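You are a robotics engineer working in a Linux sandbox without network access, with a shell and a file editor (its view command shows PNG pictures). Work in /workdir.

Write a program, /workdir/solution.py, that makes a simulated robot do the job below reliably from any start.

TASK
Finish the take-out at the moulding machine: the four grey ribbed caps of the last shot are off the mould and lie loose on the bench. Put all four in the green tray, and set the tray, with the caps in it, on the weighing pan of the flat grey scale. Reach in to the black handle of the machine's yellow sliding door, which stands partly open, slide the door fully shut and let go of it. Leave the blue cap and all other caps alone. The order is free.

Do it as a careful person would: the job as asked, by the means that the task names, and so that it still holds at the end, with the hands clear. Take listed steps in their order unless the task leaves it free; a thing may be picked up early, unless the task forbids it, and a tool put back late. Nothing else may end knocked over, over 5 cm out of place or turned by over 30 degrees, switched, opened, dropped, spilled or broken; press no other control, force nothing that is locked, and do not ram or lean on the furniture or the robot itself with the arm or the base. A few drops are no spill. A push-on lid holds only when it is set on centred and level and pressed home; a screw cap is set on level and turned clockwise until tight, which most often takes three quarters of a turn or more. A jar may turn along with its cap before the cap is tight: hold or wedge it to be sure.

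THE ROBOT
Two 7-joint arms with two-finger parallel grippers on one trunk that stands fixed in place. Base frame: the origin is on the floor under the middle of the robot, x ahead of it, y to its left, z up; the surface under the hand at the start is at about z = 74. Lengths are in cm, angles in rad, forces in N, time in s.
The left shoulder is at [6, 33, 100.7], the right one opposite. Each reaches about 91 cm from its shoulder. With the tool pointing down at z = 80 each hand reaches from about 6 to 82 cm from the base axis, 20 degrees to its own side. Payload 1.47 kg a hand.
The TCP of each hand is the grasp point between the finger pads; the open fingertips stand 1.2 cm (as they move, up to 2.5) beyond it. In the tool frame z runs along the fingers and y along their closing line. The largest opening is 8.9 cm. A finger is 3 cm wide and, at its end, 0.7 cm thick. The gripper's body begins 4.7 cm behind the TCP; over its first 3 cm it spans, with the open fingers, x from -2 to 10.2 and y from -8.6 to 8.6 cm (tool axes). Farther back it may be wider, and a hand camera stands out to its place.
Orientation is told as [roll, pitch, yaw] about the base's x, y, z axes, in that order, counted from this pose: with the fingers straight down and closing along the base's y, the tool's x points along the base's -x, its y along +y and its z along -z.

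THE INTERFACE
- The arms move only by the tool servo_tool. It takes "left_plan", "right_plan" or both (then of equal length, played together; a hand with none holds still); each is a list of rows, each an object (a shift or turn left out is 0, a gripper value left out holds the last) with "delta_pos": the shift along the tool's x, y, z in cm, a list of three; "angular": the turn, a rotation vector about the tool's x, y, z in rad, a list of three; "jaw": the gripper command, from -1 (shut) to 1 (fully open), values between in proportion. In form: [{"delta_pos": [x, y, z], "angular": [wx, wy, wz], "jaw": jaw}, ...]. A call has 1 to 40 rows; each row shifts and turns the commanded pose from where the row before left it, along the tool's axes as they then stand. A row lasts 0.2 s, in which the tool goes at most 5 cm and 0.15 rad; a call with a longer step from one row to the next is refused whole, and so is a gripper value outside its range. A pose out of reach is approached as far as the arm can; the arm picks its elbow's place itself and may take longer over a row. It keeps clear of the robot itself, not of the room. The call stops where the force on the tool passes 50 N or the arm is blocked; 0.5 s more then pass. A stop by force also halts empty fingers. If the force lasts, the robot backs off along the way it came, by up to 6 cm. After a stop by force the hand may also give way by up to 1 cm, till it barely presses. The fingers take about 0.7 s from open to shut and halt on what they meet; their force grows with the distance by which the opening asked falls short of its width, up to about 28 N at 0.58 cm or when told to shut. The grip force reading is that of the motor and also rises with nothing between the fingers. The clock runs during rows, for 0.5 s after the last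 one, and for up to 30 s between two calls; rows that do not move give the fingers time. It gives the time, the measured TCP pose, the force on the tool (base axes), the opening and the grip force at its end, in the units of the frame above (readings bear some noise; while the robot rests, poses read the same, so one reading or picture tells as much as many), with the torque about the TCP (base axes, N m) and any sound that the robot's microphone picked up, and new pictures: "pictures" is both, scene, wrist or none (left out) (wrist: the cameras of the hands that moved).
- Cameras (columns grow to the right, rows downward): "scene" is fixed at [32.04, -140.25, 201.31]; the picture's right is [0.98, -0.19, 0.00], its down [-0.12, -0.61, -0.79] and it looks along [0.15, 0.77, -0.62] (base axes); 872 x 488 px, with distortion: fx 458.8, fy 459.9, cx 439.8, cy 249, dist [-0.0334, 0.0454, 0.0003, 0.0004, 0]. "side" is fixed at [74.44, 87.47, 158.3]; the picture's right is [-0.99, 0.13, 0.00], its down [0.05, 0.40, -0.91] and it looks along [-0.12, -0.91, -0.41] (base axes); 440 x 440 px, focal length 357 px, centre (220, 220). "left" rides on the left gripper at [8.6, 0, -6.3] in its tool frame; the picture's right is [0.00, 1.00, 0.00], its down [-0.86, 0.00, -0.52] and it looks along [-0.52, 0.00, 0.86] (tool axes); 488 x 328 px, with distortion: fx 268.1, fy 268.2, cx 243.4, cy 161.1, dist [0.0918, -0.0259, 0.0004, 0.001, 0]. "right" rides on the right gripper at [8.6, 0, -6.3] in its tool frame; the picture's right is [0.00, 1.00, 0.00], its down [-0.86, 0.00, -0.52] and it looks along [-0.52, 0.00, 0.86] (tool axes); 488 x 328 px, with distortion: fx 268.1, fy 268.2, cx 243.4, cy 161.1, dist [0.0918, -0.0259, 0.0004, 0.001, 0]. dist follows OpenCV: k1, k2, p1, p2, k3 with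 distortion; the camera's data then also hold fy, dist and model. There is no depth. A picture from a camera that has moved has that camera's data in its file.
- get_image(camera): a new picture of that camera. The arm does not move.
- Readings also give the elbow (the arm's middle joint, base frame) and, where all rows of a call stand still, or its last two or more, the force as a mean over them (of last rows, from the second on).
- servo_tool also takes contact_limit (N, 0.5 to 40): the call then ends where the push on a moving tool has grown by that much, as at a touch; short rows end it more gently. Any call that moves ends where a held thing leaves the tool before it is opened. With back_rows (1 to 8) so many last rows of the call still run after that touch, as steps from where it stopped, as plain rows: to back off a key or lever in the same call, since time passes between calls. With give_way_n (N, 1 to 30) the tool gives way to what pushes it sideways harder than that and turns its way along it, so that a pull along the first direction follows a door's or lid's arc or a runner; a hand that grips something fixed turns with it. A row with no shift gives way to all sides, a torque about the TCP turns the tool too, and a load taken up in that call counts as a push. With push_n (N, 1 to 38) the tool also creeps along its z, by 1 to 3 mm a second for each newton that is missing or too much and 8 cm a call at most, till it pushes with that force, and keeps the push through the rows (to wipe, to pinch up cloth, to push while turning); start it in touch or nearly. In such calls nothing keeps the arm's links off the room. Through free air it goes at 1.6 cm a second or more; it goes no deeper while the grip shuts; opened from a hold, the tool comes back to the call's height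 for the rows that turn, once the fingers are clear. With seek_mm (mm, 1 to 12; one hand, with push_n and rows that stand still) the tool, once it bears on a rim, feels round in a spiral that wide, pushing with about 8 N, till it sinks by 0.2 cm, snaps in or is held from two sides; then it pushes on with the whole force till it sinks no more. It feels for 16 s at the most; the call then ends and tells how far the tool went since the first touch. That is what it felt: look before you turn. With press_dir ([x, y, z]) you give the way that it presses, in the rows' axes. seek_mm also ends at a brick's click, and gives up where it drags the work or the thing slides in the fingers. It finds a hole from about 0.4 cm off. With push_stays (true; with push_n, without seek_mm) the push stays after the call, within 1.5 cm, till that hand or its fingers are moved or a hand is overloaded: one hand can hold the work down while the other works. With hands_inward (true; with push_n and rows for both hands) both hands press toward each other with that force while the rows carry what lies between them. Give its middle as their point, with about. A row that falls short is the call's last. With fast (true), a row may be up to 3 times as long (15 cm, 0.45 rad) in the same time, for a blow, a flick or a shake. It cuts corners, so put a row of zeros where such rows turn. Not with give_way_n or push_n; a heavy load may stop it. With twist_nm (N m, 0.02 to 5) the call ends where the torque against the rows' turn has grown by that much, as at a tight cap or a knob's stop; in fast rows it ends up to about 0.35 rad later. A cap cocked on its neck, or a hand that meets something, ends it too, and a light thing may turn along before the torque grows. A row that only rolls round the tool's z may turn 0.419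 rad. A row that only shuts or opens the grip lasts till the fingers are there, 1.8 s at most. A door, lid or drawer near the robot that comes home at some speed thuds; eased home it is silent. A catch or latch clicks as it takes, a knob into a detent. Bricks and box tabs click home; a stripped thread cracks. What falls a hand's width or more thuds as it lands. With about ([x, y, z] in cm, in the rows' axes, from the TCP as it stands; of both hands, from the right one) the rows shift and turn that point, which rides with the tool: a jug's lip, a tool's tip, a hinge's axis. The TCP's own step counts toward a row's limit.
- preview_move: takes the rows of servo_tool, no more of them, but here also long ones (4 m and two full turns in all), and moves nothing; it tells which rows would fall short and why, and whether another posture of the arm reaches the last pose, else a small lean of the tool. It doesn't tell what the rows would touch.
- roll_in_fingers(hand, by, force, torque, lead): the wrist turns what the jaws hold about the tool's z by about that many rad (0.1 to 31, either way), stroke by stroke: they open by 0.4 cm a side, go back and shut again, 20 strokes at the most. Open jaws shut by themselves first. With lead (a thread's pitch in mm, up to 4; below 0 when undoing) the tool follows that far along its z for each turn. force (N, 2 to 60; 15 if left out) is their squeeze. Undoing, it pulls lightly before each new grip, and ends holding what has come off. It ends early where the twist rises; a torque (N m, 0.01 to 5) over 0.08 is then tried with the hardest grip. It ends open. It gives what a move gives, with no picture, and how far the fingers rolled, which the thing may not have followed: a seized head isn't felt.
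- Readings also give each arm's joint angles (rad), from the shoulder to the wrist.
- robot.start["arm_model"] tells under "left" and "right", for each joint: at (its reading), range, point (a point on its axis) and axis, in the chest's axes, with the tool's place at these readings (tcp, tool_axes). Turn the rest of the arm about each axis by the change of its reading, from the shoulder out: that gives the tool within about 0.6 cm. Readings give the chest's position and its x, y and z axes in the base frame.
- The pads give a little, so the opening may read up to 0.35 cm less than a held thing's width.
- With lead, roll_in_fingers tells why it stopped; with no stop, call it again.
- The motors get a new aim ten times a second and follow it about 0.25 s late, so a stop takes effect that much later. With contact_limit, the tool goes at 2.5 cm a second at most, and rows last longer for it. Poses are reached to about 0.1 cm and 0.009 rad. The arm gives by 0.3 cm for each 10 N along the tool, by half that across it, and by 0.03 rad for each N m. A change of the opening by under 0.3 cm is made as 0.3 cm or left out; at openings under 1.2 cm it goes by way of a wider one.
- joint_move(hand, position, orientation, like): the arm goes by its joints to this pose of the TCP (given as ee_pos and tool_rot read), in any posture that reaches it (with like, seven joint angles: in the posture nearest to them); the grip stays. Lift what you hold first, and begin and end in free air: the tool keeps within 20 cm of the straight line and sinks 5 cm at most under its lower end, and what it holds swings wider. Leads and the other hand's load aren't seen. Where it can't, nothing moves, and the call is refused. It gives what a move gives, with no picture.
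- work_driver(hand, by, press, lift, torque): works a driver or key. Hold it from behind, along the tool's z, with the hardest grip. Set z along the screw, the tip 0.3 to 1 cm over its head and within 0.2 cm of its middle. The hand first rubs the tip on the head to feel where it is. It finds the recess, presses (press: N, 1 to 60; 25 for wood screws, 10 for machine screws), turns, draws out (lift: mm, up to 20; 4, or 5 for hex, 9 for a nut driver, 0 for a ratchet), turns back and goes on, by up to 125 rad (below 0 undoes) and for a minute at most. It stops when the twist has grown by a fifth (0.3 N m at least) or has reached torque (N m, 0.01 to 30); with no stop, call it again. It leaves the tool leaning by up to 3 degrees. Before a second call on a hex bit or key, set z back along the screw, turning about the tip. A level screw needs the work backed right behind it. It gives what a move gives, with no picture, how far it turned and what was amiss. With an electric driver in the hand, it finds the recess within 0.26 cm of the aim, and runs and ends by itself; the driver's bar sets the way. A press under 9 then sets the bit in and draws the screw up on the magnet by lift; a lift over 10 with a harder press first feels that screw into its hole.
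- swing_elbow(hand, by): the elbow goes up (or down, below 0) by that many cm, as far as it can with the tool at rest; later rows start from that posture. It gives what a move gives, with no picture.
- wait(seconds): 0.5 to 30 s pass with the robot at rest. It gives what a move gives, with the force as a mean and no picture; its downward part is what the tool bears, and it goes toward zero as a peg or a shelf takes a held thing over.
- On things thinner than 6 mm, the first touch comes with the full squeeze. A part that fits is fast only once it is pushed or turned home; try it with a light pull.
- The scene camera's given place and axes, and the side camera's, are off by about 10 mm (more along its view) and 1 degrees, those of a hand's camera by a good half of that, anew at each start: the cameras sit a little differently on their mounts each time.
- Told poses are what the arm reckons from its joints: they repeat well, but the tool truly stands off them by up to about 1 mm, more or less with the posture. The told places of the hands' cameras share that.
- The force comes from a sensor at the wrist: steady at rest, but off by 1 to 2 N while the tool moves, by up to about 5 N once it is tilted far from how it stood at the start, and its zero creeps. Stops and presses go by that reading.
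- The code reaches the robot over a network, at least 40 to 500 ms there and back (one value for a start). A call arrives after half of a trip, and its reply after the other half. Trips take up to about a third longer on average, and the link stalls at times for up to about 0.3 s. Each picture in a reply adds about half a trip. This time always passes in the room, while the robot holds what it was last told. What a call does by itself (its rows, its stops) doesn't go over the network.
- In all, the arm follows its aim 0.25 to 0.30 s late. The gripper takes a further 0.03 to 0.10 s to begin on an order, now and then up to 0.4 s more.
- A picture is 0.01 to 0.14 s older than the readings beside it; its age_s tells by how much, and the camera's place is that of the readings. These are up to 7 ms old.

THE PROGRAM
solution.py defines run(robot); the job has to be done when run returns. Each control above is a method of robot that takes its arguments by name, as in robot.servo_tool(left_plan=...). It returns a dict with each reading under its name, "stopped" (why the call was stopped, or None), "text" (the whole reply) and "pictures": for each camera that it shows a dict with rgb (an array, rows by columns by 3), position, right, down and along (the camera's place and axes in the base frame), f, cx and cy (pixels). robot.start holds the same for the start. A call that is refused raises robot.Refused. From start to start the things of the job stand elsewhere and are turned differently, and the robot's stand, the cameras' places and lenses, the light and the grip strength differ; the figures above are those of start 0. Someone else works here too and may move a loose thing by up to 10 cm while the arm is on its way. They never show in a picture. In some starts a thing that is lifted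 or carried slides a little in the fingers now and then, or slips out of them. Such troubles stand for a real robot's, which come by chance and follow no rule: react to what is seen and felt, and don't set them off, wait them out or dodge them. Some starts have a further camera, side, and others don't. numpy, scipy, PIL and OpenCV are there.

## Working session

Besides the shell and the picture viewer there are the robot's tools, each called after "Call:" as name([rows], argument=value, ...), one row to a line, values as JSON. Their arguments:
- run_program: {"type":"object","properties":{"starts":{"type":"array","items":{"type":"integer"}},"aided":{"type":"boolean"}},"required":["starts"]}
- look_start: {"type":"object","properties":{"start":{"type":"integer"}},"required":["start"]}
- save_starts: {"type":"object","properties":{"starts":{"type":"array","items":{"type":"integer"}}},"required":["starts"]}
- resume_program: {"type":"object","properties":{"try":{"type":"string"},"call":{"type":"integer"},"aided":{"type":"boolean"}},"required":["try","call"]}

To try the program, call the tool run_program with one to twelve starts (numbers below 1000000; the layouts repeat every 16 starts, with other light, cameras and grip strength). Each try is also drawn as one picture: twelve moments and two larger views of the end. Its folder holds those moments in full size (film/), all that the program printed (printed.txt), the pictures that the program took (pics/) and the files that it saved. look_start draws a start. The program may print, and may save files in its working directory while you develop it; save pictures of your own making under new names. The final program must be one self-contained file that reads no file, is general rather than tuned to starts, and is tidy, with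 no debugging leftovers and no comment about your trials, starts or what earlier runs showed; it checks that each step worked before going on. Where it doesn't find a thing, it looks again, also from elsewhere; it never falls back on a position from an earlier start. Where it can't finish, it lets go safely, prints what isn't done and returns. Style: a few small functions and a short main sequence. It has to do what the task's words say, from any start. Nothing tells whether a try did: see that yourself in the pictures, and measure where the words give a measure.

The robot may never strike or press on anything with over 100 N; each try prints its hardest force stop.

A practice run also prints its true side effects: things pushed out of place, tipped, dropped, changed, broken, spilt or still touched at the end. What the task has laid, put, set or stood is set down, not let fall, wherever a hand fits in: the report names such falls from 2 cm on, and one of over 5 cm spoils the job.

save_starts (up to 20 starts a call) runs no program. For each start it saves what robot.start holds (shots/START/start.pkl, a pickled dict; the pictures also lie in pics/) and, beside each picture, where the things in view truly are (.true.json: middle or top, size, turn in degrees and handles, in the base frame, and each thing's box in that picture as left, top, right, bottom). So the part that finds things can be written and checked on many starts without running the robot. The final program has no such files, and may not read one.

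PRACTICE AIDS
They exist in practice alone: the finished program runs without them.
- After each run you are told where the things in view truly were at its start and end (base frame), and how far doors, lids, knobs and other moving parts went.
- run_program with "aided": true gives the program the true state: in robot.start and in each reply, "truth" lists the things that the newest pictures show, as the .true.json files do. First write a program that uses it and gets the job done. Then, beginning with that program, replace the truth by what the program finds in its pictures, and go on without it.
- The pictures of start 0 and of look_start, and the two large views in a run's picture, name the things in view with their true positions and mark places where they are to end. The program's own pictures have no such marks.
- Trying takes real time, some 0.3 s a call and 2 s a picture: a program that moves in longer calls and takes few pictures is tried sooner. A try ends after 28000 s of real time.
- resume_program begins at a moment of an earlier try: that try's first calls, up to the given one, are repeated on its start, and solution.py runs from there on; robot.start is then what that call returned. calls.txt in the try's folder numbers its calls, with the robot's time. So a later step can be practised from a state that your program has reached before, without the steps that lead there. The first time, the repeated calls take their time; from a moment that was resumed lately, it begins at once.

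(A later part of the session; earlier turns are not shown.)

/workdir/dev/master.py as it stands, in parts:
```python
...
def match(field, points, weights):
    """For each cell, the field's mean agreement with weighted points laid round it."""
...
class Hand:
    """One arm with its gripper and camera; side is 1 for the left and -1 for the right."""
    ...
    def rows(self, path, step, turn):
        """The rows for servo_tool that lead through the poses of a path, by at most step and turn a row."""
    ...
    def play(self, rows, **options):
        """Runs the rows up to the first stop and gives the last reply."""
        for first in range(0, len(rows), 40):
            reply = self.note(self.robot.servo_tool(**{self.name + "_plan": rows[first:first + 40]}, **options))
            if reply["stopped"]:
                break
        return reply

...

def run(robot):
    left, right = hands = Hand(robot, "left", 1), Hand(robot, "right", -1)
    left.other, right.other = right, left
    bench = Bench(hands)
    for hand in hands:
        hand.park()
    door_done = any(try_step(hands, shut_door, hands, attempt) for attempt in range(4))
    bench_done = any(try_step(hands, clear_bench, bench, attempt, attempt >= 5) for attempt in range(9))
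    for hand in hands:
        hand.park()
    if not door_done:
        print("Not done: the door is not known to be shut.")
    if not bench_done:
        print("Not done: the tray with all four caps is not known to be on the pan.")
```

View /workdir/runs/035_start5008/film.png

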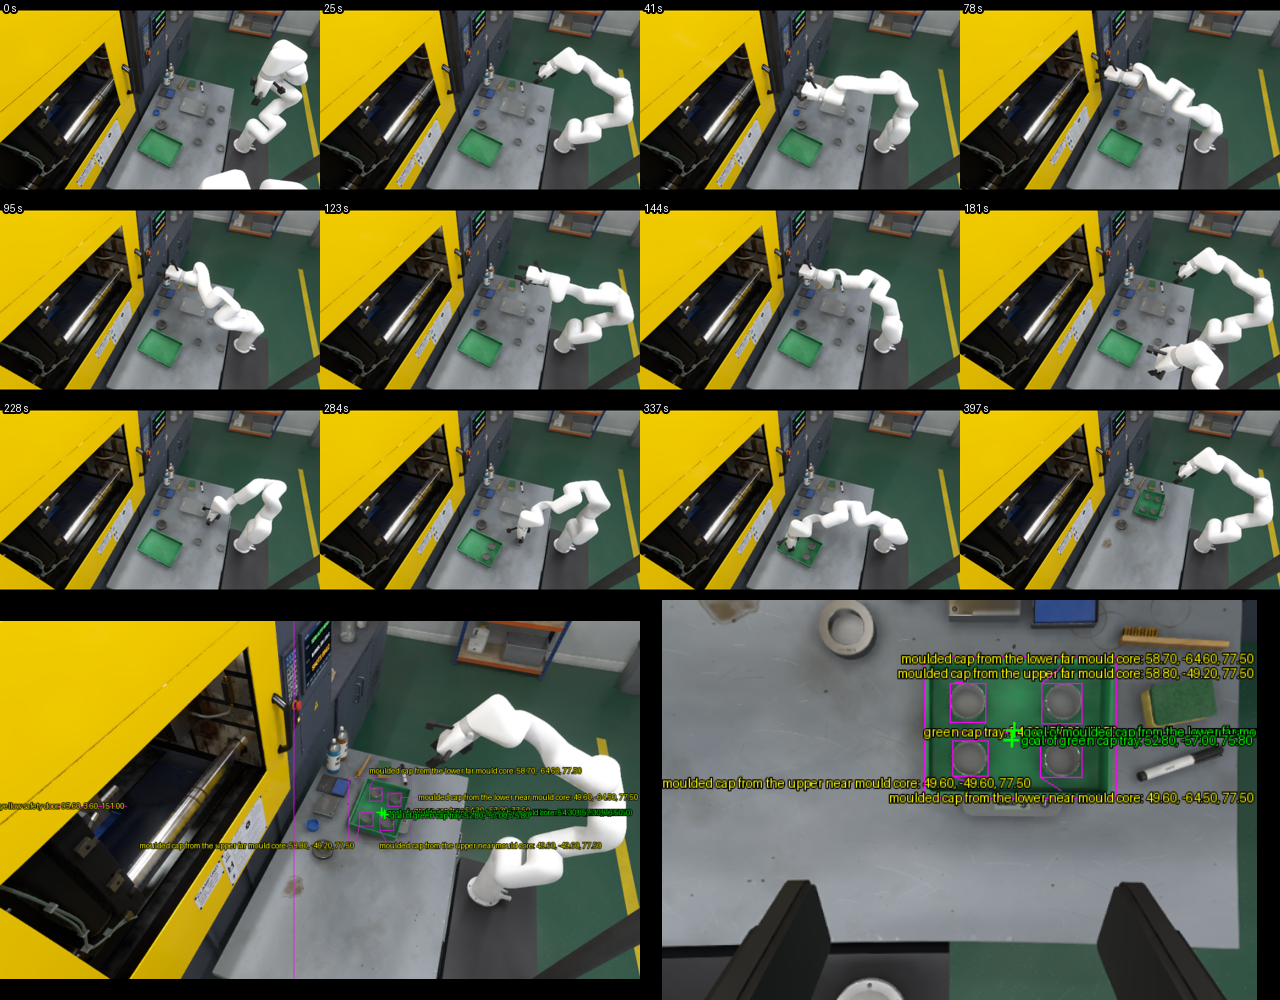

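```bash
cd /workdir && ls runs/035_start5008/film; cp solution.py dev/final_v2.py; python3 - <<'E'
from PIL import Image
import glob
fs=sorted(glob.glob('runs/035_start5008/film/*'))
print(fs)
ims=[Image.open(f).convert('RGB') for f in (fs[2],fs[3],fs[4],fs[6])]
print(ims[0].size)
W,H=ims[0].size
box=(int(W*0.3),int(H*0.05),int(W*0.95),int(H*0.85))
c=[i.crop(box) for i in ims]
w,h=c[0].size
s=1.6
im=Image.new('RGB',(int(w*s)*2,int(h*s)*2))
for k,p in enumerate(c): im.paste(p.resize((int(w*s),int(h*s)),Image.LANCZOS),(int(w*s)*(k%2),int(h*s)*(k//2)))
im.save('/tmp/m5008.png')
E
grep -n "LOG" dev/master.py | head -40; python3 - <<'E'
import pickle,glob
f=sorted(glob.glob('/workdir/shots/*/start.pkl'))[0]
d=pickle.load(open(f,'rb'))
for j in d['arm_model']['right']['joints'] if 'joints' in d['arm_model']['right'] else d['arm_model']['right'].items(): print(j)
E
```

```text
00_0s.png
01_25s.png
02_41s.png
03_78s.png
04_95s.png
05_123s.png
06_144s.png
07_181s.png
08_228s.png
09_284s.png
10_337s.png
11_397s.png
['runs/035_start5008/film/00_0s.png', 'runs/035_start5008/film/01_25s.png', 'runs/035_start5008/film/02_41s.png', 'runs/035_start5008/film/03_78s.png', 'runs/035_start5008/film/04_95s.png', 'runs/035_start5008/film/05_123s.png', 'runs/035_start5008/film/06_144s.png', 'runs/035_start5008/film/07_181s.png', 'runs/035_start5008/film/08_228s.png', 'runs/035_start5008/film/09_284s.png', 'runs/035_start5008/film/10_337s.png', 'runs/035_start5008/film/11_397s.png']
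(640, 400)
15:LOG = (lambda f: lambda *a: print(*a, file=f, flush=True))(open("log.txt", "w"))
86:    LOG("  peaks", *[f"{c:.1f}:{scores[GRID == c][0]:.2f}" for c in places])
218:    LOG("  tray", round(float(score), 2), np.round(middle, 1), np.angle(heading, True).round(1), level)
237:    LOG("  misfit", wrong.sum(), (abs(green) > 0.5).any(0).sum())
245:    LOG("  scale", round(float(score), 2), np.round(middle, 1), np.angle(heading, True).round(1))
273:        LOG("  gap", depth(gaps).max().round(1))
334:    LOG("  sightings", distances.round(1), heights.round(1))
358:        LOG("      ", reply["clock"], self.name, self.pose.round(2), self.gap, reply[self.name + "_ft_force"], np.round(reply[self.name + "_joint angles"], 1), (reply.get("stopped") or "")[:110], reply.get("text", "").partition("heard")[2][:40].partition("\n")[0])
405:        LOG("         err", (self.pose - path[-1]).round(2))
419:            LOG("  REFUSED", pose.round(2), refusal)
451:        LOG("         left", round(self.pose[2] - z, 2))
573:        LOG("survey", np.round(self.scale.middle, 1), np.round(self.loose, 1))
585:        LOG("  in tray", np.round((np.array(self.in_tray) - self.tray.middle) / self.tray.heading, 1))
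648:            LOG("cap", np.round(cap, 1), hand.name, round(cost, 1), pick[3:].round(2), place.round(1))
650:        LOG("  preview fails", hand.name, pick.round(1), place.round(1))
736:            LOG("tray", hand.name, round(cost, 1), pick.round(2), way[-1].round(2))
738:        LOG("  preview fails", hand.name, pick.round(2), way[-1].round(2))
783:        LOG("door", round(start - hand.pose[1], 1), bool(stopped), hand.heard_click)
800:    LOG("handle", round(x, 1), round(y, 1), hold.round(1))
824:        LOG(f"SETBACK {step.__name__}: {setback}")
('at', [0.92625, -0.6182, -0.11711, 1.36677, -0.09931, 2.38778, -2.3829])
('range', [[-3.05433, 3.05433], [-2.02458, 2.05949], [-3.05433, 3.05433], [-0.05236, 3.15905], [-3.05433, 3.05433], [-1.65806, 3.10669], [-3.05433, 3.05433]])
('point', [[6.0, -33.0, 0.0], [6.0, -33.0, 0.0], [-4.2, -46.57, 23.88], [-1.16, -43.54, 26.9], [12.31, -31.84, 57.14], [12.31, -31.84, 57.14], [17.83, -26.62, 47.44]])
('axis', [[0.0, 0.0, 1.0], [-0.7993, 0.6009, 0.0], [-0.3482, -0.4632, 0.815], [-0.7367, 0.6729, 0.0677], [0.4971, 0.4709, 0.7288], [-0.6875, 0.7262, -0.0002], [-0.0001, -0.0004, -1.0]])
('slides', [False, False, False, False, False, False, False])
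('tcp', [17.83, -26.62, 32.46])
('tool_axes', [[-1.0, 0.0007, 0.0001], [0.0007, 1.0, -0.0004], [-0.0001, -0.0004, -1.0]])
```

View /tmp/m5008.png

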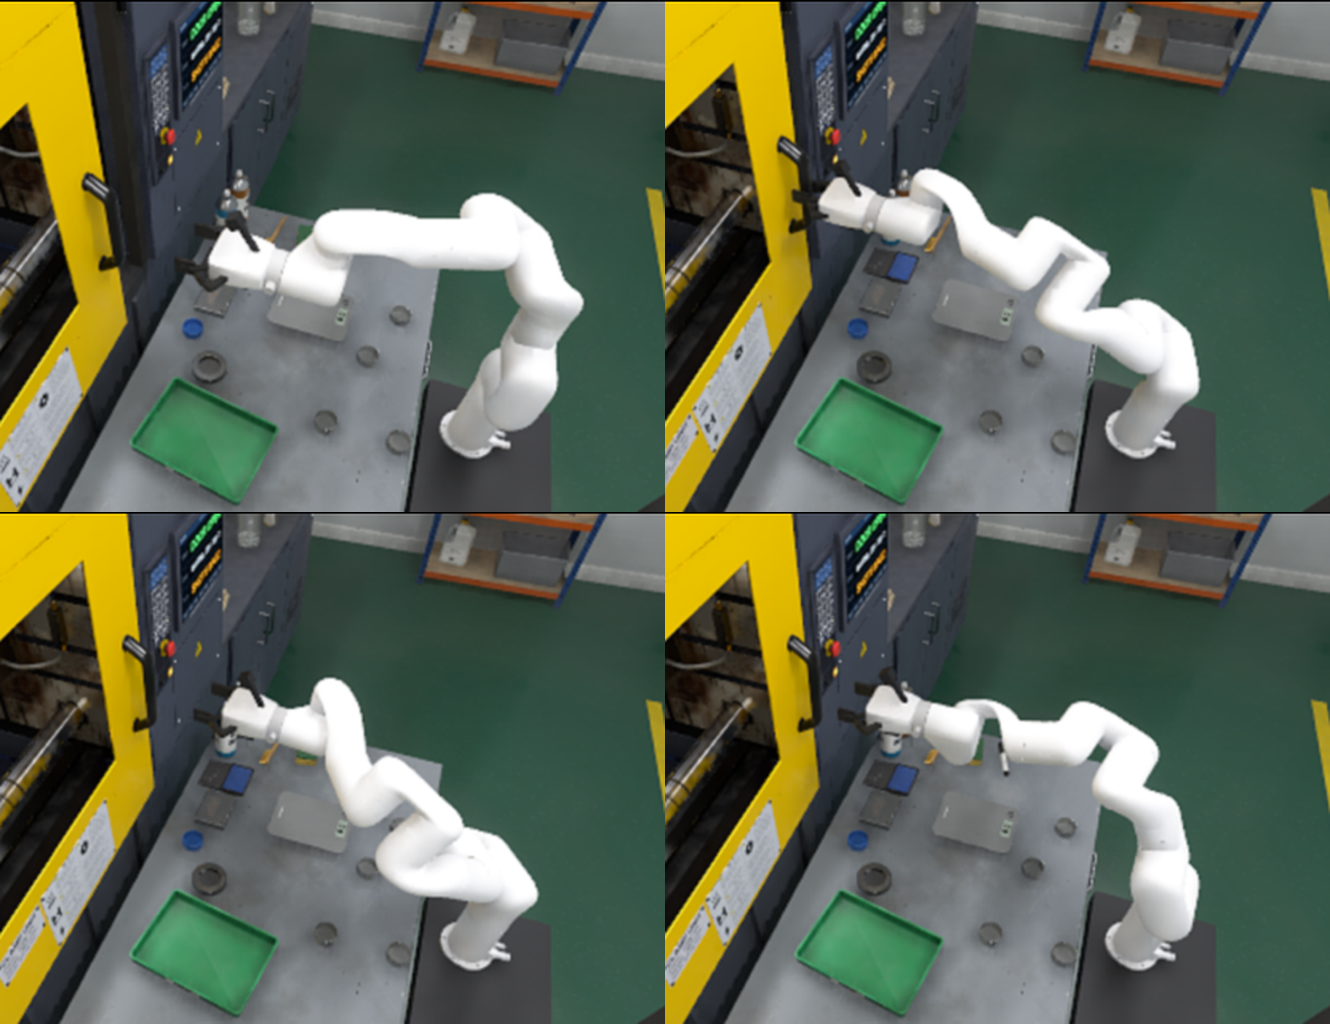

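```bash
cd /workdir && python3 - <<'E'
s=open('dev/master.py').read()
s=s[:s.index('def run(robot):')]+'''def run(robot):
    right = Hand(robot, "right", -1)
    orig = robot.servo_tool
    print("start", right.pose.round(2), robot.start["right_joint angles"], robot.start["right_elbow"])
    for _ in range(8):
        r = right.play(right.rows([right.pose - [0, 11.9, 0, 0, 0]], 0.3, 0.12), contact_limit=26)
        print(r["clock"], right.pose.round(2), r["right_joint angles"], r["right_ft_force"], r["right_moment"], r["stopped"], right.heard_click)
'''
open('solution.py','w').write(s)
E
```

```text
(no output)
```

Call:
resume_program(try="035_start5008", call=35)

```text
start 5008: the program ran to its end; ended at 92 s after 8 calls; force stops 0; side effects: safety door is still touched; picture: runs/036_start5008/film.png
truly, at the start (base frame, cm): moulded cap from the upper near mould core middle [21.4, -24.4, 75.3], turned -103.0 degrees; green cap tray middle [65.3, -9.1, 75.7], turned 171.0 degrees; moulded cap from the upper far mould core middle [33.0, -46.6, 75.3], turned -151.0 degrees; moulded cap from the lower near mould core middle [39.1, -23.7, 75.3], turned 122.0 degrees; moulded cap from the lower far mould core middle [26.8, -63.6, 75.3], turned -29.0 degrees; bench scale pan top [52.8, -57.0, 75.8], turned -90.0 degrees; yellow safety door middle [95.6, 23.6, 151.0], slid to 20.0 (shut 0.0, open 82.0)
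truly, at the end (base frame, cm): moulded cap from the upper near mould core middle [21.4, -24.4, 75.3], turned -103.0 degrees; green cap tray middle [65.3, -9.1, 75.7], turned 171.0 degrees; moulded cap from the upper far mould core middle [33.0, -46.6, 75.3], turned -151.0 degrees; moulded cap from the lower near mould core middle [39.1, -23.7, 75.3], turned 122.0 degrees; moulded cap from the lower far mould core middle [26.8, -63.6, 75.3], turned -29.0 degrees; bench scale pan top [52.8, -57.0, 75.8], turned -90.0 degrees; yellow safety door middle [95.6, 3.6, 151.0], slid to -0.0 (shut 0.0, open 82.0); cycle start key middle [94.8, -56.4, 124.5], slid to -0.0 (shut 0.0, open 0.2); semi-auto key middle [94.8, -56.4, 126.6], slid to -0.0 (shut 0.0, open 0.2); mould open key middle [94.8, -56.4, 128.6], slid to -0.0 (shut 0.0, open 0.2); emergency stop button middle [93.1, -59.6, 121.0], slid to 0.0 (shut 0.0, open 0.6); nozzle in key middle [94.8, -56.4, 130.6], slid to -0.0 (shut 0.0, open 0.2); manual mode key middle [94.8, -58.5, 126.6], slid to -0.0 (shut 0.0, open 0.2); mould close key middle [94.8, -58.5, 128.6], slid to -0.0 (shut 0.0, open 0.2); power off button middle [94.5, -57.1, 112.6], slid to -0.0 (shut 0.0, open 0.3); lube key middle [94.8, -56.4, 132.7], slid to -0.0 (shut 0.0, open 0.2)
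truly, parts that move: yellow safety door slides from 0 (shut) to 820 (open) mm: 200 at the start, -0 to 200 on the way, -0 at the end; mould open key slides from 0 (shut) to 2 (open) mm: -0 at the start, -0 to -0 on the way, -0 at the end; nozzle in key slides from 0 (shut) to 2 (open) mm: -0 at the start, -0 to -0 on the way, -0 at the end; semi-auto key slides from 0 (shut) to 2 (open) mm: -0 at the start, -0 to -0 on the way, -0 at the end; lube key slides from 0 (shut) to 2 (open) mm: -0 at the start, -0 to -0 on the way, -0 at the end; cycle start key slides from 0 (shut) to 2 (open) mm: -0 at the start, -0 to -0 on the way, -0 at the end; temperature minus key slides from 0 (shut) to 2 (open) mm: -0 at the start, -0 to -0 on the way, -0 at the end; dose minus key slides from 0 (shut) to 2 (open) mm: -0 at the start, -0 to -0 on the way, -0 at the end
start [ 90.31 -24.01 122.29   3.14   1.57] [-2.773, -0.902, 2.361, 0.929, -0.667, -0.244, 1.246] [30.92, -27.3, 115.9]
68.2 [ 90.16 -34.62 122.25   3.11   1.61] [-2.927, -0.937, 2.283, 0.908, -0.702, -0.405, 1.358] [11.7, 9.7, 0.7] [-0.25, -0.2, 0.05] None False
77.7 [ 90.09 -36.8  122.25   3.1    1.61] [-2.978, -0.944, 2.293, 0.867, -0.763, -0.407, 1.419] [-1.4, 2.0, -0.3] [-0.07, -0.04, -0.04] stopped in row 40 (right hand): the arm was blocked (hand on something outside); the commanded pose is now the measured one False
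80.5 [ 90.12 -38.65 122.27   3.11   1.61] [-3.068, -1.0, 2.243, 0.702, -0.922, -0.431, 1.67] [9.2, 11.2, -0.3] [-0.04, 0.03, -0.09] None False
82.4 [ 89.86 -39.82 122.22   3.11   1.61] [-3.067, -1.033, 2.114, 0.686, -0.874, -0.473, 1.747] [10.9, 11.0, 1.2] [0.01, 0.14, 0.05] None False
83.7 [ 89.79 -40.46 122.2    3.11   1.62] [-3.07, -1.042, 2.087, 0.693, -0.827, -0.49, 1.726] [16.7, 10.3, 2.9] [0.02, 0.1, -0.04] None False
84.9 [ 89.66 -40.91 122.18   3.11   1.62] [-3.075, -1.044, 2.08, 0.696, -0.815, -0.503, 1.721] [17.4, 11.0, 3.2] [-0.03, 0.09, -0.01] None False
86.2 [ 89.53 -41.44 122.14   3.11   1.63] [-3.065, -1.079, 1.955, 0.688, -0.756, -0.536, 1.789] [13.2, 10.6, 3.3] [-0.05, -0.05, 0.1] None False
91.7 [ 88.57 -44.03 121.85   3.12   1.64] [-3.077, -1.126, 1.812, 0.728, -0.602, -0.639, 1.782] [-0.8, 2.0, -0.2] [0.01, 0.24, -0.02] stopped in row 24 (right hand): the force on the tool changed by as much as was asked; the commanded pose now lies on the row's line, as far along as the tool got True
```

```bash
cd /workdir && cp dev/final_v2.py solution.py && ls -d runs/03[0-3]*/ | wc -l; ls runs/033_start815; sed -n 1,60p runs/033_start832/log.txt | cut -c1-170; sed -n 395,425p dev/master.py
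```

```text
35
calls.txt
film
film.png
log.txt
pics
printed.txt
solution.py
       0.0 left [ 32.65  32.99 122.97   6.28  -0.  ] 8.87 [0.0, 0.0, 0.0] [-1.2 -0.8  0.5  1.7  0.4  2.1  2.5]  
       0.0 right [ 20.7  -24.46 133.17   0.     0.  ] 8.87 [0.0, 0.0, 0.0] [ 0.9 -0.5 -0.1  1.3 -0.1  2.3 -2.4]  
       4.2 left [ 38.89  48.03 122.15   3.14   0.55] 8.87 [-0.2, 0.4, 0.5] [-0.  -0.8 -0.3  2.1 -0.1  1.2 -0.3]  
       5.7 left [ 38.88  48.02 122.17   3.14   0.55] 8.87 [-0.3, 0.4, 0.2] [-0.  -0.8 -0.3  2.1 -0.1  1.2 -0.3]  
       9.3 right [ 38.86 -48.03 122.17   3.14   0.54] 8.87 [-0.4, -0.4, 0.1] [ 0.  -0.7 -0.3  2.1 -0.1  1.2 -0.3]  
       10.8 right [ 38.87 -47.99 122.18   3.14   0.54] 8.87 [-0.4, -0.2, 0.1] [ 0.  -0.8 -0.3  2.1 -0.1  1.2 -0.3]  
       14.0 left [ 50.02  34.01 134.97   3.14   1.57] 8.87 [-0.9, -0.3, -0.3] [ 0.8 -0.7 -0.2  2.2  1.5 -0.6 -1.6]  
       15.5 left [ 50.    34.01 135.     3.14   1.57] 8.87 [-0.9, -0.3, -0.2] [ 0.8 -0.7 -0.2  2.2  1.5 -0.6 -1.6]  
       20.4 left [ 49.97  17.96 134.97   3.15   1.57] 8.87 [-1.0, -0.6, -0.3] [-0.4 -0.8  0.4  2.3 -0.7 -0.1  1. ]  
       21.9 left [ 49.98  17.99 135.     3.14   1.57] 8.87 [-0.9, -0.3, -0.3] [-0.4 -0.8  0.4  2.3 -0.7 -0.1  1. ]  
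       24.4 left [ 50.04   2.02 134.97   3.14   1.57] 8.87 [-0.5, -0.5, -0.8] [-0.5 -0.7  0.8  2.  -0.9  0.3  1.4]  
       25.8 left [ 49.99   1.97 134.98   3.14   1.57] 8.87 [-0.8, -0.3, -0.4] [-0.5 -0.7  0.8  2.  -0.9  0.3  1.4]  
       29.6 left [ 38.96  47.93 122.16   3.14   0.54] 8.87 [-0.1, 0.4, 0.0] [ 0.  -0.8 -0.3  2.1 -0.1  1.2 -0.3]  
       31.1 left [ 38.91  47.99 122.19   3.14   0.54] 8.87 [-0.2, 0.4, 0.3] [ 0.  -0.8 -0.3  2.1 -0.1  1.2 -0.3]  
       34.4 right [ 50.04 -13.96 134.93   3.14   1.57] 8.87 [0.0, -0.3, 0.3] [-0.1 -0.7  0.4  2.2 -1.3  0.2  1.5]  
       35.8 right [ 50.   -14.01 134.97   3.14   1.57] 8.87 [-0.2, -0.5, 0.0] [-0.1 -0.7  0.4  2.2 -1.3  0.2  1.5]  
  sightings [54.  48.4] [121.8 121.2]
       39.8 right [ 38.86 -48.02 122.15   3.14   0.54] 8.87 [-0.1, 0.0, -0.1] [ 0.  -0.8 -0.3  2.1 -0.1  1.2 -0.3]  
       41.3 right [ 38.88 -48.04 122.17   3.14   0.54] 8.87 [-0.2, -0.2, 0.0] [ 0.  -0.8 -0.3  2.1 -0.1  1.2 -0.3]  
       43.4 right [ 38.88 -48.04 122.17   3.14   0.54] 0.0 [-0.2, -0.2, 0.0] [ 0.  -0.8 -0.3  2.1 -0.1  1.2 -0.3]  
       45.8 right [ 38.88 -48.04 122.17   3.14   0.54] 8.87 [-0.1, -0.1, 0.1] [ 0.  -0.8 -0.3  2.1 -0.1  1.2 -0.3]  
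       50.6 right [ 68.88 -18.24 128.96   3.14   1.57] 8.87 [-0.4, -0.4, 0.1] [ 0.5 -0.  -0.2  1.8 -2.1  0.3  2.2]  
       52.1 right [ 68.87 -18.27 128.96   3.14   1.57] 8.87 [-0.3, -0.4, 0.2] [ 0.5 -0.  -0.2  1.8 -2.1  0.3  2.1]  
       53.3 right [ 68.84 -18.25 129.09   3.14   1.57] 8.87 [-0.4, -0.3, 0.1] [ 0.5 -0.  -0.2  1.7 -2.1  0.3  2.1]  
         err [-0.01  0.01  0.09 -0.   -0.  ]
       56.7 right [ 68.81 -30.15 128.91   3.14   1.57] 8.87 [-0.4, -0.5, 0.2] [ 0.4 -0.1 -0.4  1.7 -2.8  0.1  2.8]  
         err [-0.04  0.11 -0.09  0.    0.  ]
  sightings [27.7 27.9] [122.1 122.3]
handle 90.8 -24.3 [ 90.4 -24.1 122.2   3.1   1.6]
       60.6 right [ 74.46 -24.12 122.15   3.15   1.57] 8.87 [-0.3, -0.6, -0.1] [-0.5  0.2  0.6  1.7 -2.6  0.3  2.5]  
       62.1 right [ 74.46 -24.12 122.17   3.15   1.57] 8.87 [-0.5, -0.3, 0.2] [-0.5  0.2  0.6  1.7 -2.6  0.3  2.5]  
       63.7 right [ 81.38 -24.12 122.25   3.14   1.57] 8.87 [-0.2, 0.0, 0.8] [-0.4  0.4  0.6  1.4 -2.5  0.3  2.3]  
         err [-0.03  0.01  0.07 -0.    0.  ]
       68.6 right [ 90.46 -24.19 122.12   3.14   1.57] 8.87 [-0.4, -0.2, 0.0] [-0.2  0.9  0.5  0.8 -2.   0.2  1.6]  
         err [ 0.05 -0.06 -0.06  0.    0.  ]
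       70.4 right [ 90.46 -24.15 122.2    3.14   1.57] 3.63 [-0.8, 1.0, 0.5] [-0.2  0.9  0.5  0.8 -2.   0.2  1.6]  
       79.5 right [ 90.44 -35.05 122.19   3.16   1.57] 3.63 [2.5, 11.2, 1.4] [-0.3  0.9  0.5  0.7 -1.9 -0.   1.5]  
door 10.9 False False
       88.0 right [ 90.48 -44.13 122.19   3.18   1.57] 3.63 [-0.2, 2.5, 1.0] [-0.6  1.1  0.9  0.8 -1.3 -0.1  0.5] stopped in row 38 (right hand): the force on the tool ch
door 9.1 True True
       89.7 right [ 90.52 -44.31 122.15   3.18   1.57] 8.87 [-0.3, -0.3, 0.1] [-0.6  1.1  0.9  0.8 -1.3 -0.1  0.5]  
       95.7 right [ 78.46 -44.19 122.13   3.18   1.57] 8.87 [-0.2, 0.1, 0.4] [-1.2  0.8  1.4  1.4 -2.7  0.1  1.9]  
       97.6 right [ 68.47 -38.09 128.97   3.14   1.57] 8.87 [-0.3, -0.2, 0.2] [-1.7  0.5  1.8  1.8 -2.5  0.1  2.1]  
         err [ 0.06  0.04 -0.03  0.    0.  ]
       100.1 right [ 68.39 -50.15 129.13   3.15   1.57] 8.87 [-0.3, -0.2, 0.2] [-1.6  0.6  1.6  1.5 -2.6 -0.1  1.9]  
         err [-0.02 -0.02  0.13  0.   -0.  ]
  sightings [28.3 28.4] [122.  122.1]
       104.9 right [ 38.87 -47.92 122.14   3.14   0.55] 8.87 [-0.2, 0.1, 0.2] [ 0.  -0.8 -0.3  2.1 -0.1  1.2 -0.3]  
       106.4 right [ 38.9  -47.95 122.15   3.14   0.55] 8.87 [0.0, 0.1, 0.2] [ 0.  -0.8 -0.3  2.1 -0.1  1.2 -0.3]  
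       107.6 left [ 38.92  47.98 122.18   3.14   0.54] 8.87 [-0.4, 0.2, -0.2] [ 0.  -0.8 -0.3  2.1 -0.1  1.2 -0.3]  
       109.1 left [ 38.92  47.98 122.18   3.14   0.54] 8.87 [-0.3, 0.3, 0.0] [ 0.  -0.8 -0.3  2.1 -0.1  1.2 -0.3]  
       111.1 left [ 38.92  47.98 122.17   3.14   0.54] 0.0 [-0.3, 0.4, -0.1] [ 0.  -0.8 -0.3  2.1 -0.1  1.2 -0.3]  
       113.6 left [ 38.92  47.98 122.17   3.14   0.54] 8.87 [-0.4, 0.2, 0.0] [ 0.  -0.8 -0.3  2.1 -0.1  1.2 -0.3]  
       116.5 left [ 38.9   14.96 122.15   3.15   0.54] 8.87 [-0.4, 0.3, -0.1] [ 0.2 -0.7  0.3  2.1 -0.   1.2  0.5]  
       118.1 left [ 38.92  15.04 122.16   3.14   0.54] 8.87 [-0.3, 0.3, -0.1] [ 0.2 -0.7  0.3  2.1 -0.   1.2  0.5]  
       120.0 left [ 38.92  15.04 122.16   3.14   0.54] 0.0 [-0.4, 0.4, -0.1] [ 0.2 -0.7  0.3  2.1 -0.   1.2  0.5]  
       122.4 left [ 38.92  15.04 122.16   3.14   0.54] 8.87 [-0.3, 0.4, 0.0] [ 0.2 -0.7  0.3  2.1 -0.   1.2  0.5]  
       125.3 left [ 38.9   48.07 122.15   3.14   0.54] 8.87 [-0.2, -0.1, -0.2] [ 0.  -0.8 -0.3  2.1 -0.1  1.2 -0.3]  
       126.8 left [ 38.87  48.   122.16   3.14   0.54] 8.87 [-0.3, 0.3, -0.4] [ 0.  -0.8 -0.3  2.1 -0.1  1.2 -0.3]  
       128.0 right [ 38.89 -47.96 122.14   3.14   0.55] 8.87 [-0.3, 0.0, 0.1] [ 0.  -0.8 -0.3  2.1 -0.1  1.2 -0.3]  
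                break
        return reply

    def set_out(self):
        """Only one hand at a time is away from its parking place."""
        self.other.park()
        self.parked = False

    def move(self, *path, step=4.0, turn=0.12, **options):
        stopped = self.play(self.rows(path, step, turn), **options)["stopped"]
        LOG("         err", (self.pose - path[-1]).round(2))
        if stopped:
            raise Setback(stopped)
        if np.linalg.norm((self.pose - path[-1])[:3]) > 1.5:
            raise Setback("the hand fell short of its aim")

    def swing(self, pose):
        """Goes through free air to the pose, with the elbow up."""
        azimuth = np.angle(complex(*pose[:2]) - self.shoulder)
        posture = [-self.side * azimuth, -0.3, 0, 1.8, 0, 1.2 - pose[4], self.side * self.twist(pose)]
        try:
            self.note(self.robot.joint_move(hand=self.name, position=pose[:3].tolist(),
                                            orientation=[0, pose[4], pose[3]], like=posture))
        except self.robot.Refused as refusal:
            LOG("  REFUSED", pose.round(2), refusal)
            self.play(self.rows([pose], 4.0, 0.12))
        self.note(self.robot.wait(seconds=0.5))

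    def park(self):
        if not self.parked:
            self.swing(overlook(43 + 48j * self.side, 58))
```

```bash
cd /workdir && python3 - <<'E'
import glob,re,numpy as np
pat=re.compile(r'^\s+([\d.]+) (left|right) \[([^\]]*)\] ([\d.]+) \[([^\]]*)\] \[([^\]]*)\]')
n=0; rows=[]
for f in sorted(glob.glob('runs/0[2-3]*/log.txt')):
    L=open(f).read().split('\n')
    if not any(l.startswith('handle') for l in L): continue
    n+=1
    door=[];bench=[]
    for l in L:
        m=pat.match(l)
        if not m: continue
        try:
            p=np.array(m[3].split(),float); j=np.array(m[6].split(),float)
        except: continue
        if len(j)!=7 or len(p)!=5 or float(m[1])==0: continue
        (door if p[4]>1.4 else bench).append((float(m[1]),m[2],p,j,float(m[4])))
    grip=[d for d in door if 2.5<d[4]<5]
    s=f.split('/')[1]
    if grip:
        print(s.ljust(18),grip[0][1].ljust(5),'y',round(grip[0][2][1]),grip[0][3],'->',grip[-1][3],'| max|j1| door',max(abs(d[3][0]) for d in door),'bench',max([abs(d[3][0]) for d in bench] or [0]), 'REF' if any('REFUSED' in l for l in L) else '')
print(n)
E
```

```text
020_start500       right y -19 [ 0.5  1.  -0.6  0.8  0.7 -0.1 -0.2] -> [-0.3  0.9  0.6  1.   0.  -0.2 -0.4] | max|j1| door 1.0 bench 2.1 
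020_start501       left  y 36 [-0.   0.9 -0.4  0.6 -1.3 -0.3  1.7] -> [ 0.3  0.9 -0.5  0.7 -1.2  0.1  1.6] | max|j1| door 1.1 bench 2.7 
020_start502       left  y 36 [-0.   0.9 -0.2  0.9 -0.7 -0.3  0.8] -> [ 0.5  1.  -0.9  0.8 -0.3 -0.1  1. ] | max|j1| door 2.2 bench 2.3 REF
020_start503       right y -19 [ 0.5  1.  -0.7  0.8  0.8 -0.1 -0.2] -> [-0.3  0.9  0.5  1.  -0.  -0.3 -0.4] | max|j1| door 0.9 bench 3.1 
020_start504       left  y 36 [-0.1  0.9 -0.2  0.7 -1.3 -0.2  1.5] -> [ 0.3  0.9 -0.4  0.7 -1.3  0.1  1.5] | max|j1| door 1.1 bench 2.0 REF
020_start505       left  y 36 [-0.   0.8 -0.2  0.9 -0.7 -0.3  0.8] -> [ 0.5  1.  -0.9  0.9 -0.3 -0.1  1. ] | max|j1| door 2.1 bench 2.5 
021_start0         right y -24 [-0.2  0.9  0.5  0.8 -2.   0.2  1.6] -> [-0.6  1.1  0.9  0.7 -1.2 -0.   0.4] | max|j1| door 1.7 bench 1.1 
021_start2         right y -14 [ 0.6  1.2 -1.1  0.7  0.9  0.   0.1] -> [-0.2  0.8  0.4  1.   0.2 -0.3 -0.5] | max|j1| door 1.0 bench 2.6 
021_start601       left  y 36 [-0.1  0.9 -0.3  0.7 -1.3 -0.3  1.5] -> [ 0.3  0.9 -0.4  0.7 -1.2  0.1  1.6] | max|j1| door 1.1 bench 1.9 
021_start602       right y -14 [ 0.1  0.9  0.1  0.6 -1.7  0.2  1.6] -> [-0.2  0.9  0.1  0.7 -1.7 -0.1  1.7] | max|j1| door 1.4 bench 1.3 
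021_start603       left  y 36 [-0.1  0.9 -0.3  0.7 -1.3 -0.2  1.5] -> [ 0.3  0.9 -0.4  0.7 -1.3  0.1  1.6] | max|j1| door 1.4 bench 2.6 
021_start604       right y -24 [-0.2  0.9  0.5  0.8 -2.   0.2  1.6] -> [-0.6  1.1  0.9  0.8 -1.3 -0.1  0.5] | max|j1| door 1.7 bench 1.0 
021_start605       right y -14 [ 0.1  1.   0.2  0.6 -1.7  0.2  1.5] -> [-0.2  0.9  0.2  0.7 -1.7 -0.1  1.5] | max|j1| door 2.0 bench 1.4 
021_start606       right y -19 [ 0.5  1.  -0.7  0.8  0.8 -0.1 -0.2] -> [-0.3  0.9  0.5  1.   0.  -0.3 -0.4] | max|j1| door 0.9 bench 2.3 
021_start607       left  y 36 [-0.1  0.8 -0.   1.1 -0.3 -0.3  0.2] -> [ 0.6  1.1 -1.   0.9  0.4 -0.1  0.4] | max|j1| door 1.8 bench 1.8 
021_start608       right y -24 [-0.2  0.9  0.5  0.8 -2.1  0.2  1.7] -> [-0.6  1.1  0.9  0.8 -1.3 -0.1  0.6] | max|j1| door 1.7 bench 1.0 
021_start609       left  y 36 [-0.   0.8 -0.2  0.9 -0.7 -0.3  0.8] -> [ 0.6  1.  -0.9  0.9 -0.1 -0.1  0.9] | max|j1| door 2.2 bench 2.0 
021_start610       right y -14 [ 0.6  1.2 -1.   0.7  0.8  0.   0.1] -> [-0.1  0.8  0.4  1.   0.2 -0.3 -0.5] | max|j1| door 1.0 bench 2.0 
029_start2036      right y -19 [ 0.5  1.  -0.6  0.9  0.8 -0.2 -0.2] -> [-0.4  0.9  0.6  1.1 -0.  -0.3 -0.4] | max|j1| door 1.0 bench 2.3 
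029_start2065      left  y 36 [-0.1  0.9 -0.3  0.7 -1.3 -0.3  1.5] -> [ 0.3  0.9 -0.4  0.7 -1.3  0.1  1.6] | max|j1| door 1.1 bench 2.5 
029_start2067      right y -19 [ 0.5  1.  -0.6  0.8  0.8 -0.1 -0.2] -> [-0.4  0.9  0.6  1.   0.  -0.2 -0.4] | max|j1| door 1.0 bench 2.4 REF
029_start2092      right y -24 [-0.2  0.9  0.5  0.8 -2.   0.2  1.6] -> [-0.6  1.1  0.9  0.8 -1.3 -0.   0.5] | max|j1| door 1.7 bench 1.6 
029_start400010    right y -14 [ 0.1  0.9  0.1  0.6 -1.6  0.2  1.5] -> [-0.2  0.9  0.1  0.7 -1.5 -0.2  1.4] | max|j1| door 2.0 bench 2.0 
029_start609       left  y 36 [-0.   0.9 -0.2  0.9 -0.7 -0.3  0.8] -> [ 0.5  1.  -0.9  0.9 -0.3 -0.1  1. ] | max|j1| door 2.2 bench 2.8 
029_start713       left  y 36 [-0.1  0.9 -0.3  0.7 -1.3 -0.3  1.5] -> [ 0.3  0.9 -0.4  0.7 -1.2  0.1  1.6] | max|j1| door 1.1 bench 1.9 
029_start999998    right y -19 [ 0.5  1.  -0.7  0.8  0.8 -0.1 -0.2] -> [-0.3  0.9  0.6  1.   0.  -0.2 -0.4] | max|j1| door 1.0 bench 2.4 
030_start800       right y -24 [-0.2  0.9  0.5  0.7 -2.   0.2  1.6] -> [-0.5  1.1  1.   0.7 -1.2 -0.   0.4] | max|j1| door 1.7 bench 1.0 
030_start801       left  y 36 [-0.1  0.9 -0.2  0.7 -1.3 -0.2  1.5] -> [ 0.3  0.9 -0.4  0.7 -1.3  0.1  1.6] | max|j1| door 1.1 bench 1.8 
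030_start802       right y -14 [ 0.6  1.2 -1.   0.7  0.8 -0.   0.1] -> [-0.2  0.8  0.4  1.   0.2 -0.3 -0.5] | max|j1| door 1.0 bench 2.2 
030_start803       right y -19 [ 0.5  1.  -0.7  0.9  0.8 -0.2 -0.2] -> [-0.4  0.9  0.6  1.1 -0.  -0.3 -0.4] | max|j1| door 0.9 bench 1.4 
030_start804       right y -19 [ 0.5  1.  -0.7  0.8  0.8 -0.1 -0.2] -> [-0.3  0.9  0.6  1.1  0.  -0.3 -0.5] | max|j1| door 1.0 bench 2.5 
030_start805       left  y 36 [-0.   0.9 -0.2  0.9 -0.7 -0.3  0.8] -> [ 0.5  1.  -0.9  0.8 -0.2 -0.1  0.9] | max|j1| door 2.2 bench 2.7 
030_start806       left  y 36 [-0.   0.9 -0.2  0.9 -0.7 -0.3  0.8] -> [ 0.5  1.  -0.9  0.8 -0.3 -0.1  1. ] | max|j1| door 2.2 bench 2.2 
030_start807       right y -19 [ 0.5  1.  -0.6  0.8  0.7 -0.2 -0.2] -> [-0.4  0.9  0.6  1.1 -0.  -0.3 -0.4] | max|j1| door 0.9 bench 3.1 
030_start808       left  y 36 [-0.1  0.9 -0.2  0.7 -1.3 -0.2  1.4] -> [ 0.3  0.9 -0.3  0.7 -1.2  0.1  1.5] | max|j1| door 1.6 bench 1.8 
030_start809       left  y 36 [-0.   0.9 -0.3  0.9 -0.7 -0.3  0.8] -> [ 0.5  1.  -0.9  0.8 -0.3 -0.1  1. ] | max|j1| door 2.2 bench 2.1 
030_start810       right y -14 [ 0.6  1.1 -1.   0.7  0.7 -0.   0.2] -> [-0.2  0.8  0.3  1.   0.1 -0.3 -0.3] | max|j1| door 0.8 bench 1.2 
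030_start811       left  y 36 [-0.   0.8 -0.3  1.  -0.7 -0.3  0.8] -> [ 0.6  1.  -1.   0.9 -0.2 -0.1  1. ] | max|j1| door 2.1 bench 2.6 
032_start815       left  y 36 [-0.   0.8 -0.2  0.9 -0.7 -0.3  0.9] -> [ 0.5  1.  -0.9  0.9 -0.3 -0.1  1. ] | max|j1| door 2.2 bench 2.1 REF
032_start816       right y -24 [-0.2  0.9  0.5  0.8 -2.   0.2  1.6] -> [-0.5  1.1  0.9  0.7 -1.3 -0.   0.5] | max|j1| door 1.7 bench 1.1 
032_start822       left  y 36 [-0.1  0.9 -0.2  0.7 -1.3 -0.2  1.4] -> [ 0.3  0.9 -0.3  0.7 -1.3  0.1  1.5] | max|j1| door 1.4 bench 2.3 
033_start815       left  y 36 [-0.   0.8 -0.2  0.9 -0.7 -0.3  0.8] -> [ 0.5  1.  -0.9  0.9 -0.3 -0.1  1. ] | max|j1| door 2.2 bench 2.1 
033_start832       right y -24 [-0.2  0.9  0.5  0.8 -2.   0.2  1.6] -> [-0.6  1.1  0.9  0.8 -1.3 -0.1  0.5] | max|j1| door 1.7 bench 1.0 
033_start833       left  y 36 [-0.   0.9 -0.2  0.9 -0.7 -0.3  0.9] -> [ 0.5  1.  -0.9  0.8 -0.2 -0.1  1. ] | max|j1| door 2.2 bench 2.2 
033_start834       right y -14 [ 0.6  1.2 -1.   0.7  0.8 -0.   0.1] -> [-0.2  0.8  0.4  1.   0.2 -0.3 -0.5] | max|j1| door 1.0 bench 2.3 
033_start836       right y -19 [ 0.5  1.  -0.6  0.8  0.8 -0.1 -0.2] -> [-0.3  0.9  0.5  1.   0.  -0.3 -0.4] | max|j1| door 0.9 bench 2.7 
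033_start837       left  y 36 [-0.1  0.9 -0.2  0.7 -1.3 -0.2  1.5] -> [ 0.3  0.9 -0.3  0.7 -1.3  0.1  1.5] | max|j1| door 1.1 bench 2.7 
033_start839       right y -19 [ 0.5  1.  -0.6  0.9  0.7 -0.2 -0.3] -> [-0.3  0.8  0.5  1.1 -0.  -0.3 -0.4] | max|j1| door 0.9 bench 3.1 
033_start843       left  y 36 [-0.   0.9 -0.5  0.7 -1.3 -0.3  1.7] -> [ 0.3  0.9 -0.5  0.7 -1.2  0.1  1.6] | max|j1| door 1.2 bench 2.5 
49
```

```bash
cd /workdir && cmp solution.py runs/035_start5023/solution.py && cmp solution.py runs/034_start844/solution.py && echo "identical to the file that ran in the last 24 tries"; grep -nE "LOG|open\(|truth" solution.py; rm -rf __pycache__; cat runs/03[45]_*/printed.txt
```

```text
identical to the file that ran in the last 24 tries
clear_bench: stopped in row 5 (right hand): the held thing left the tool; the commanded pose is now the measured one
clear_bench: stopped in row 9 (right hand): the held thing left the tool; the commanded pose is now the measured one
shut_door: the door has not latched
```

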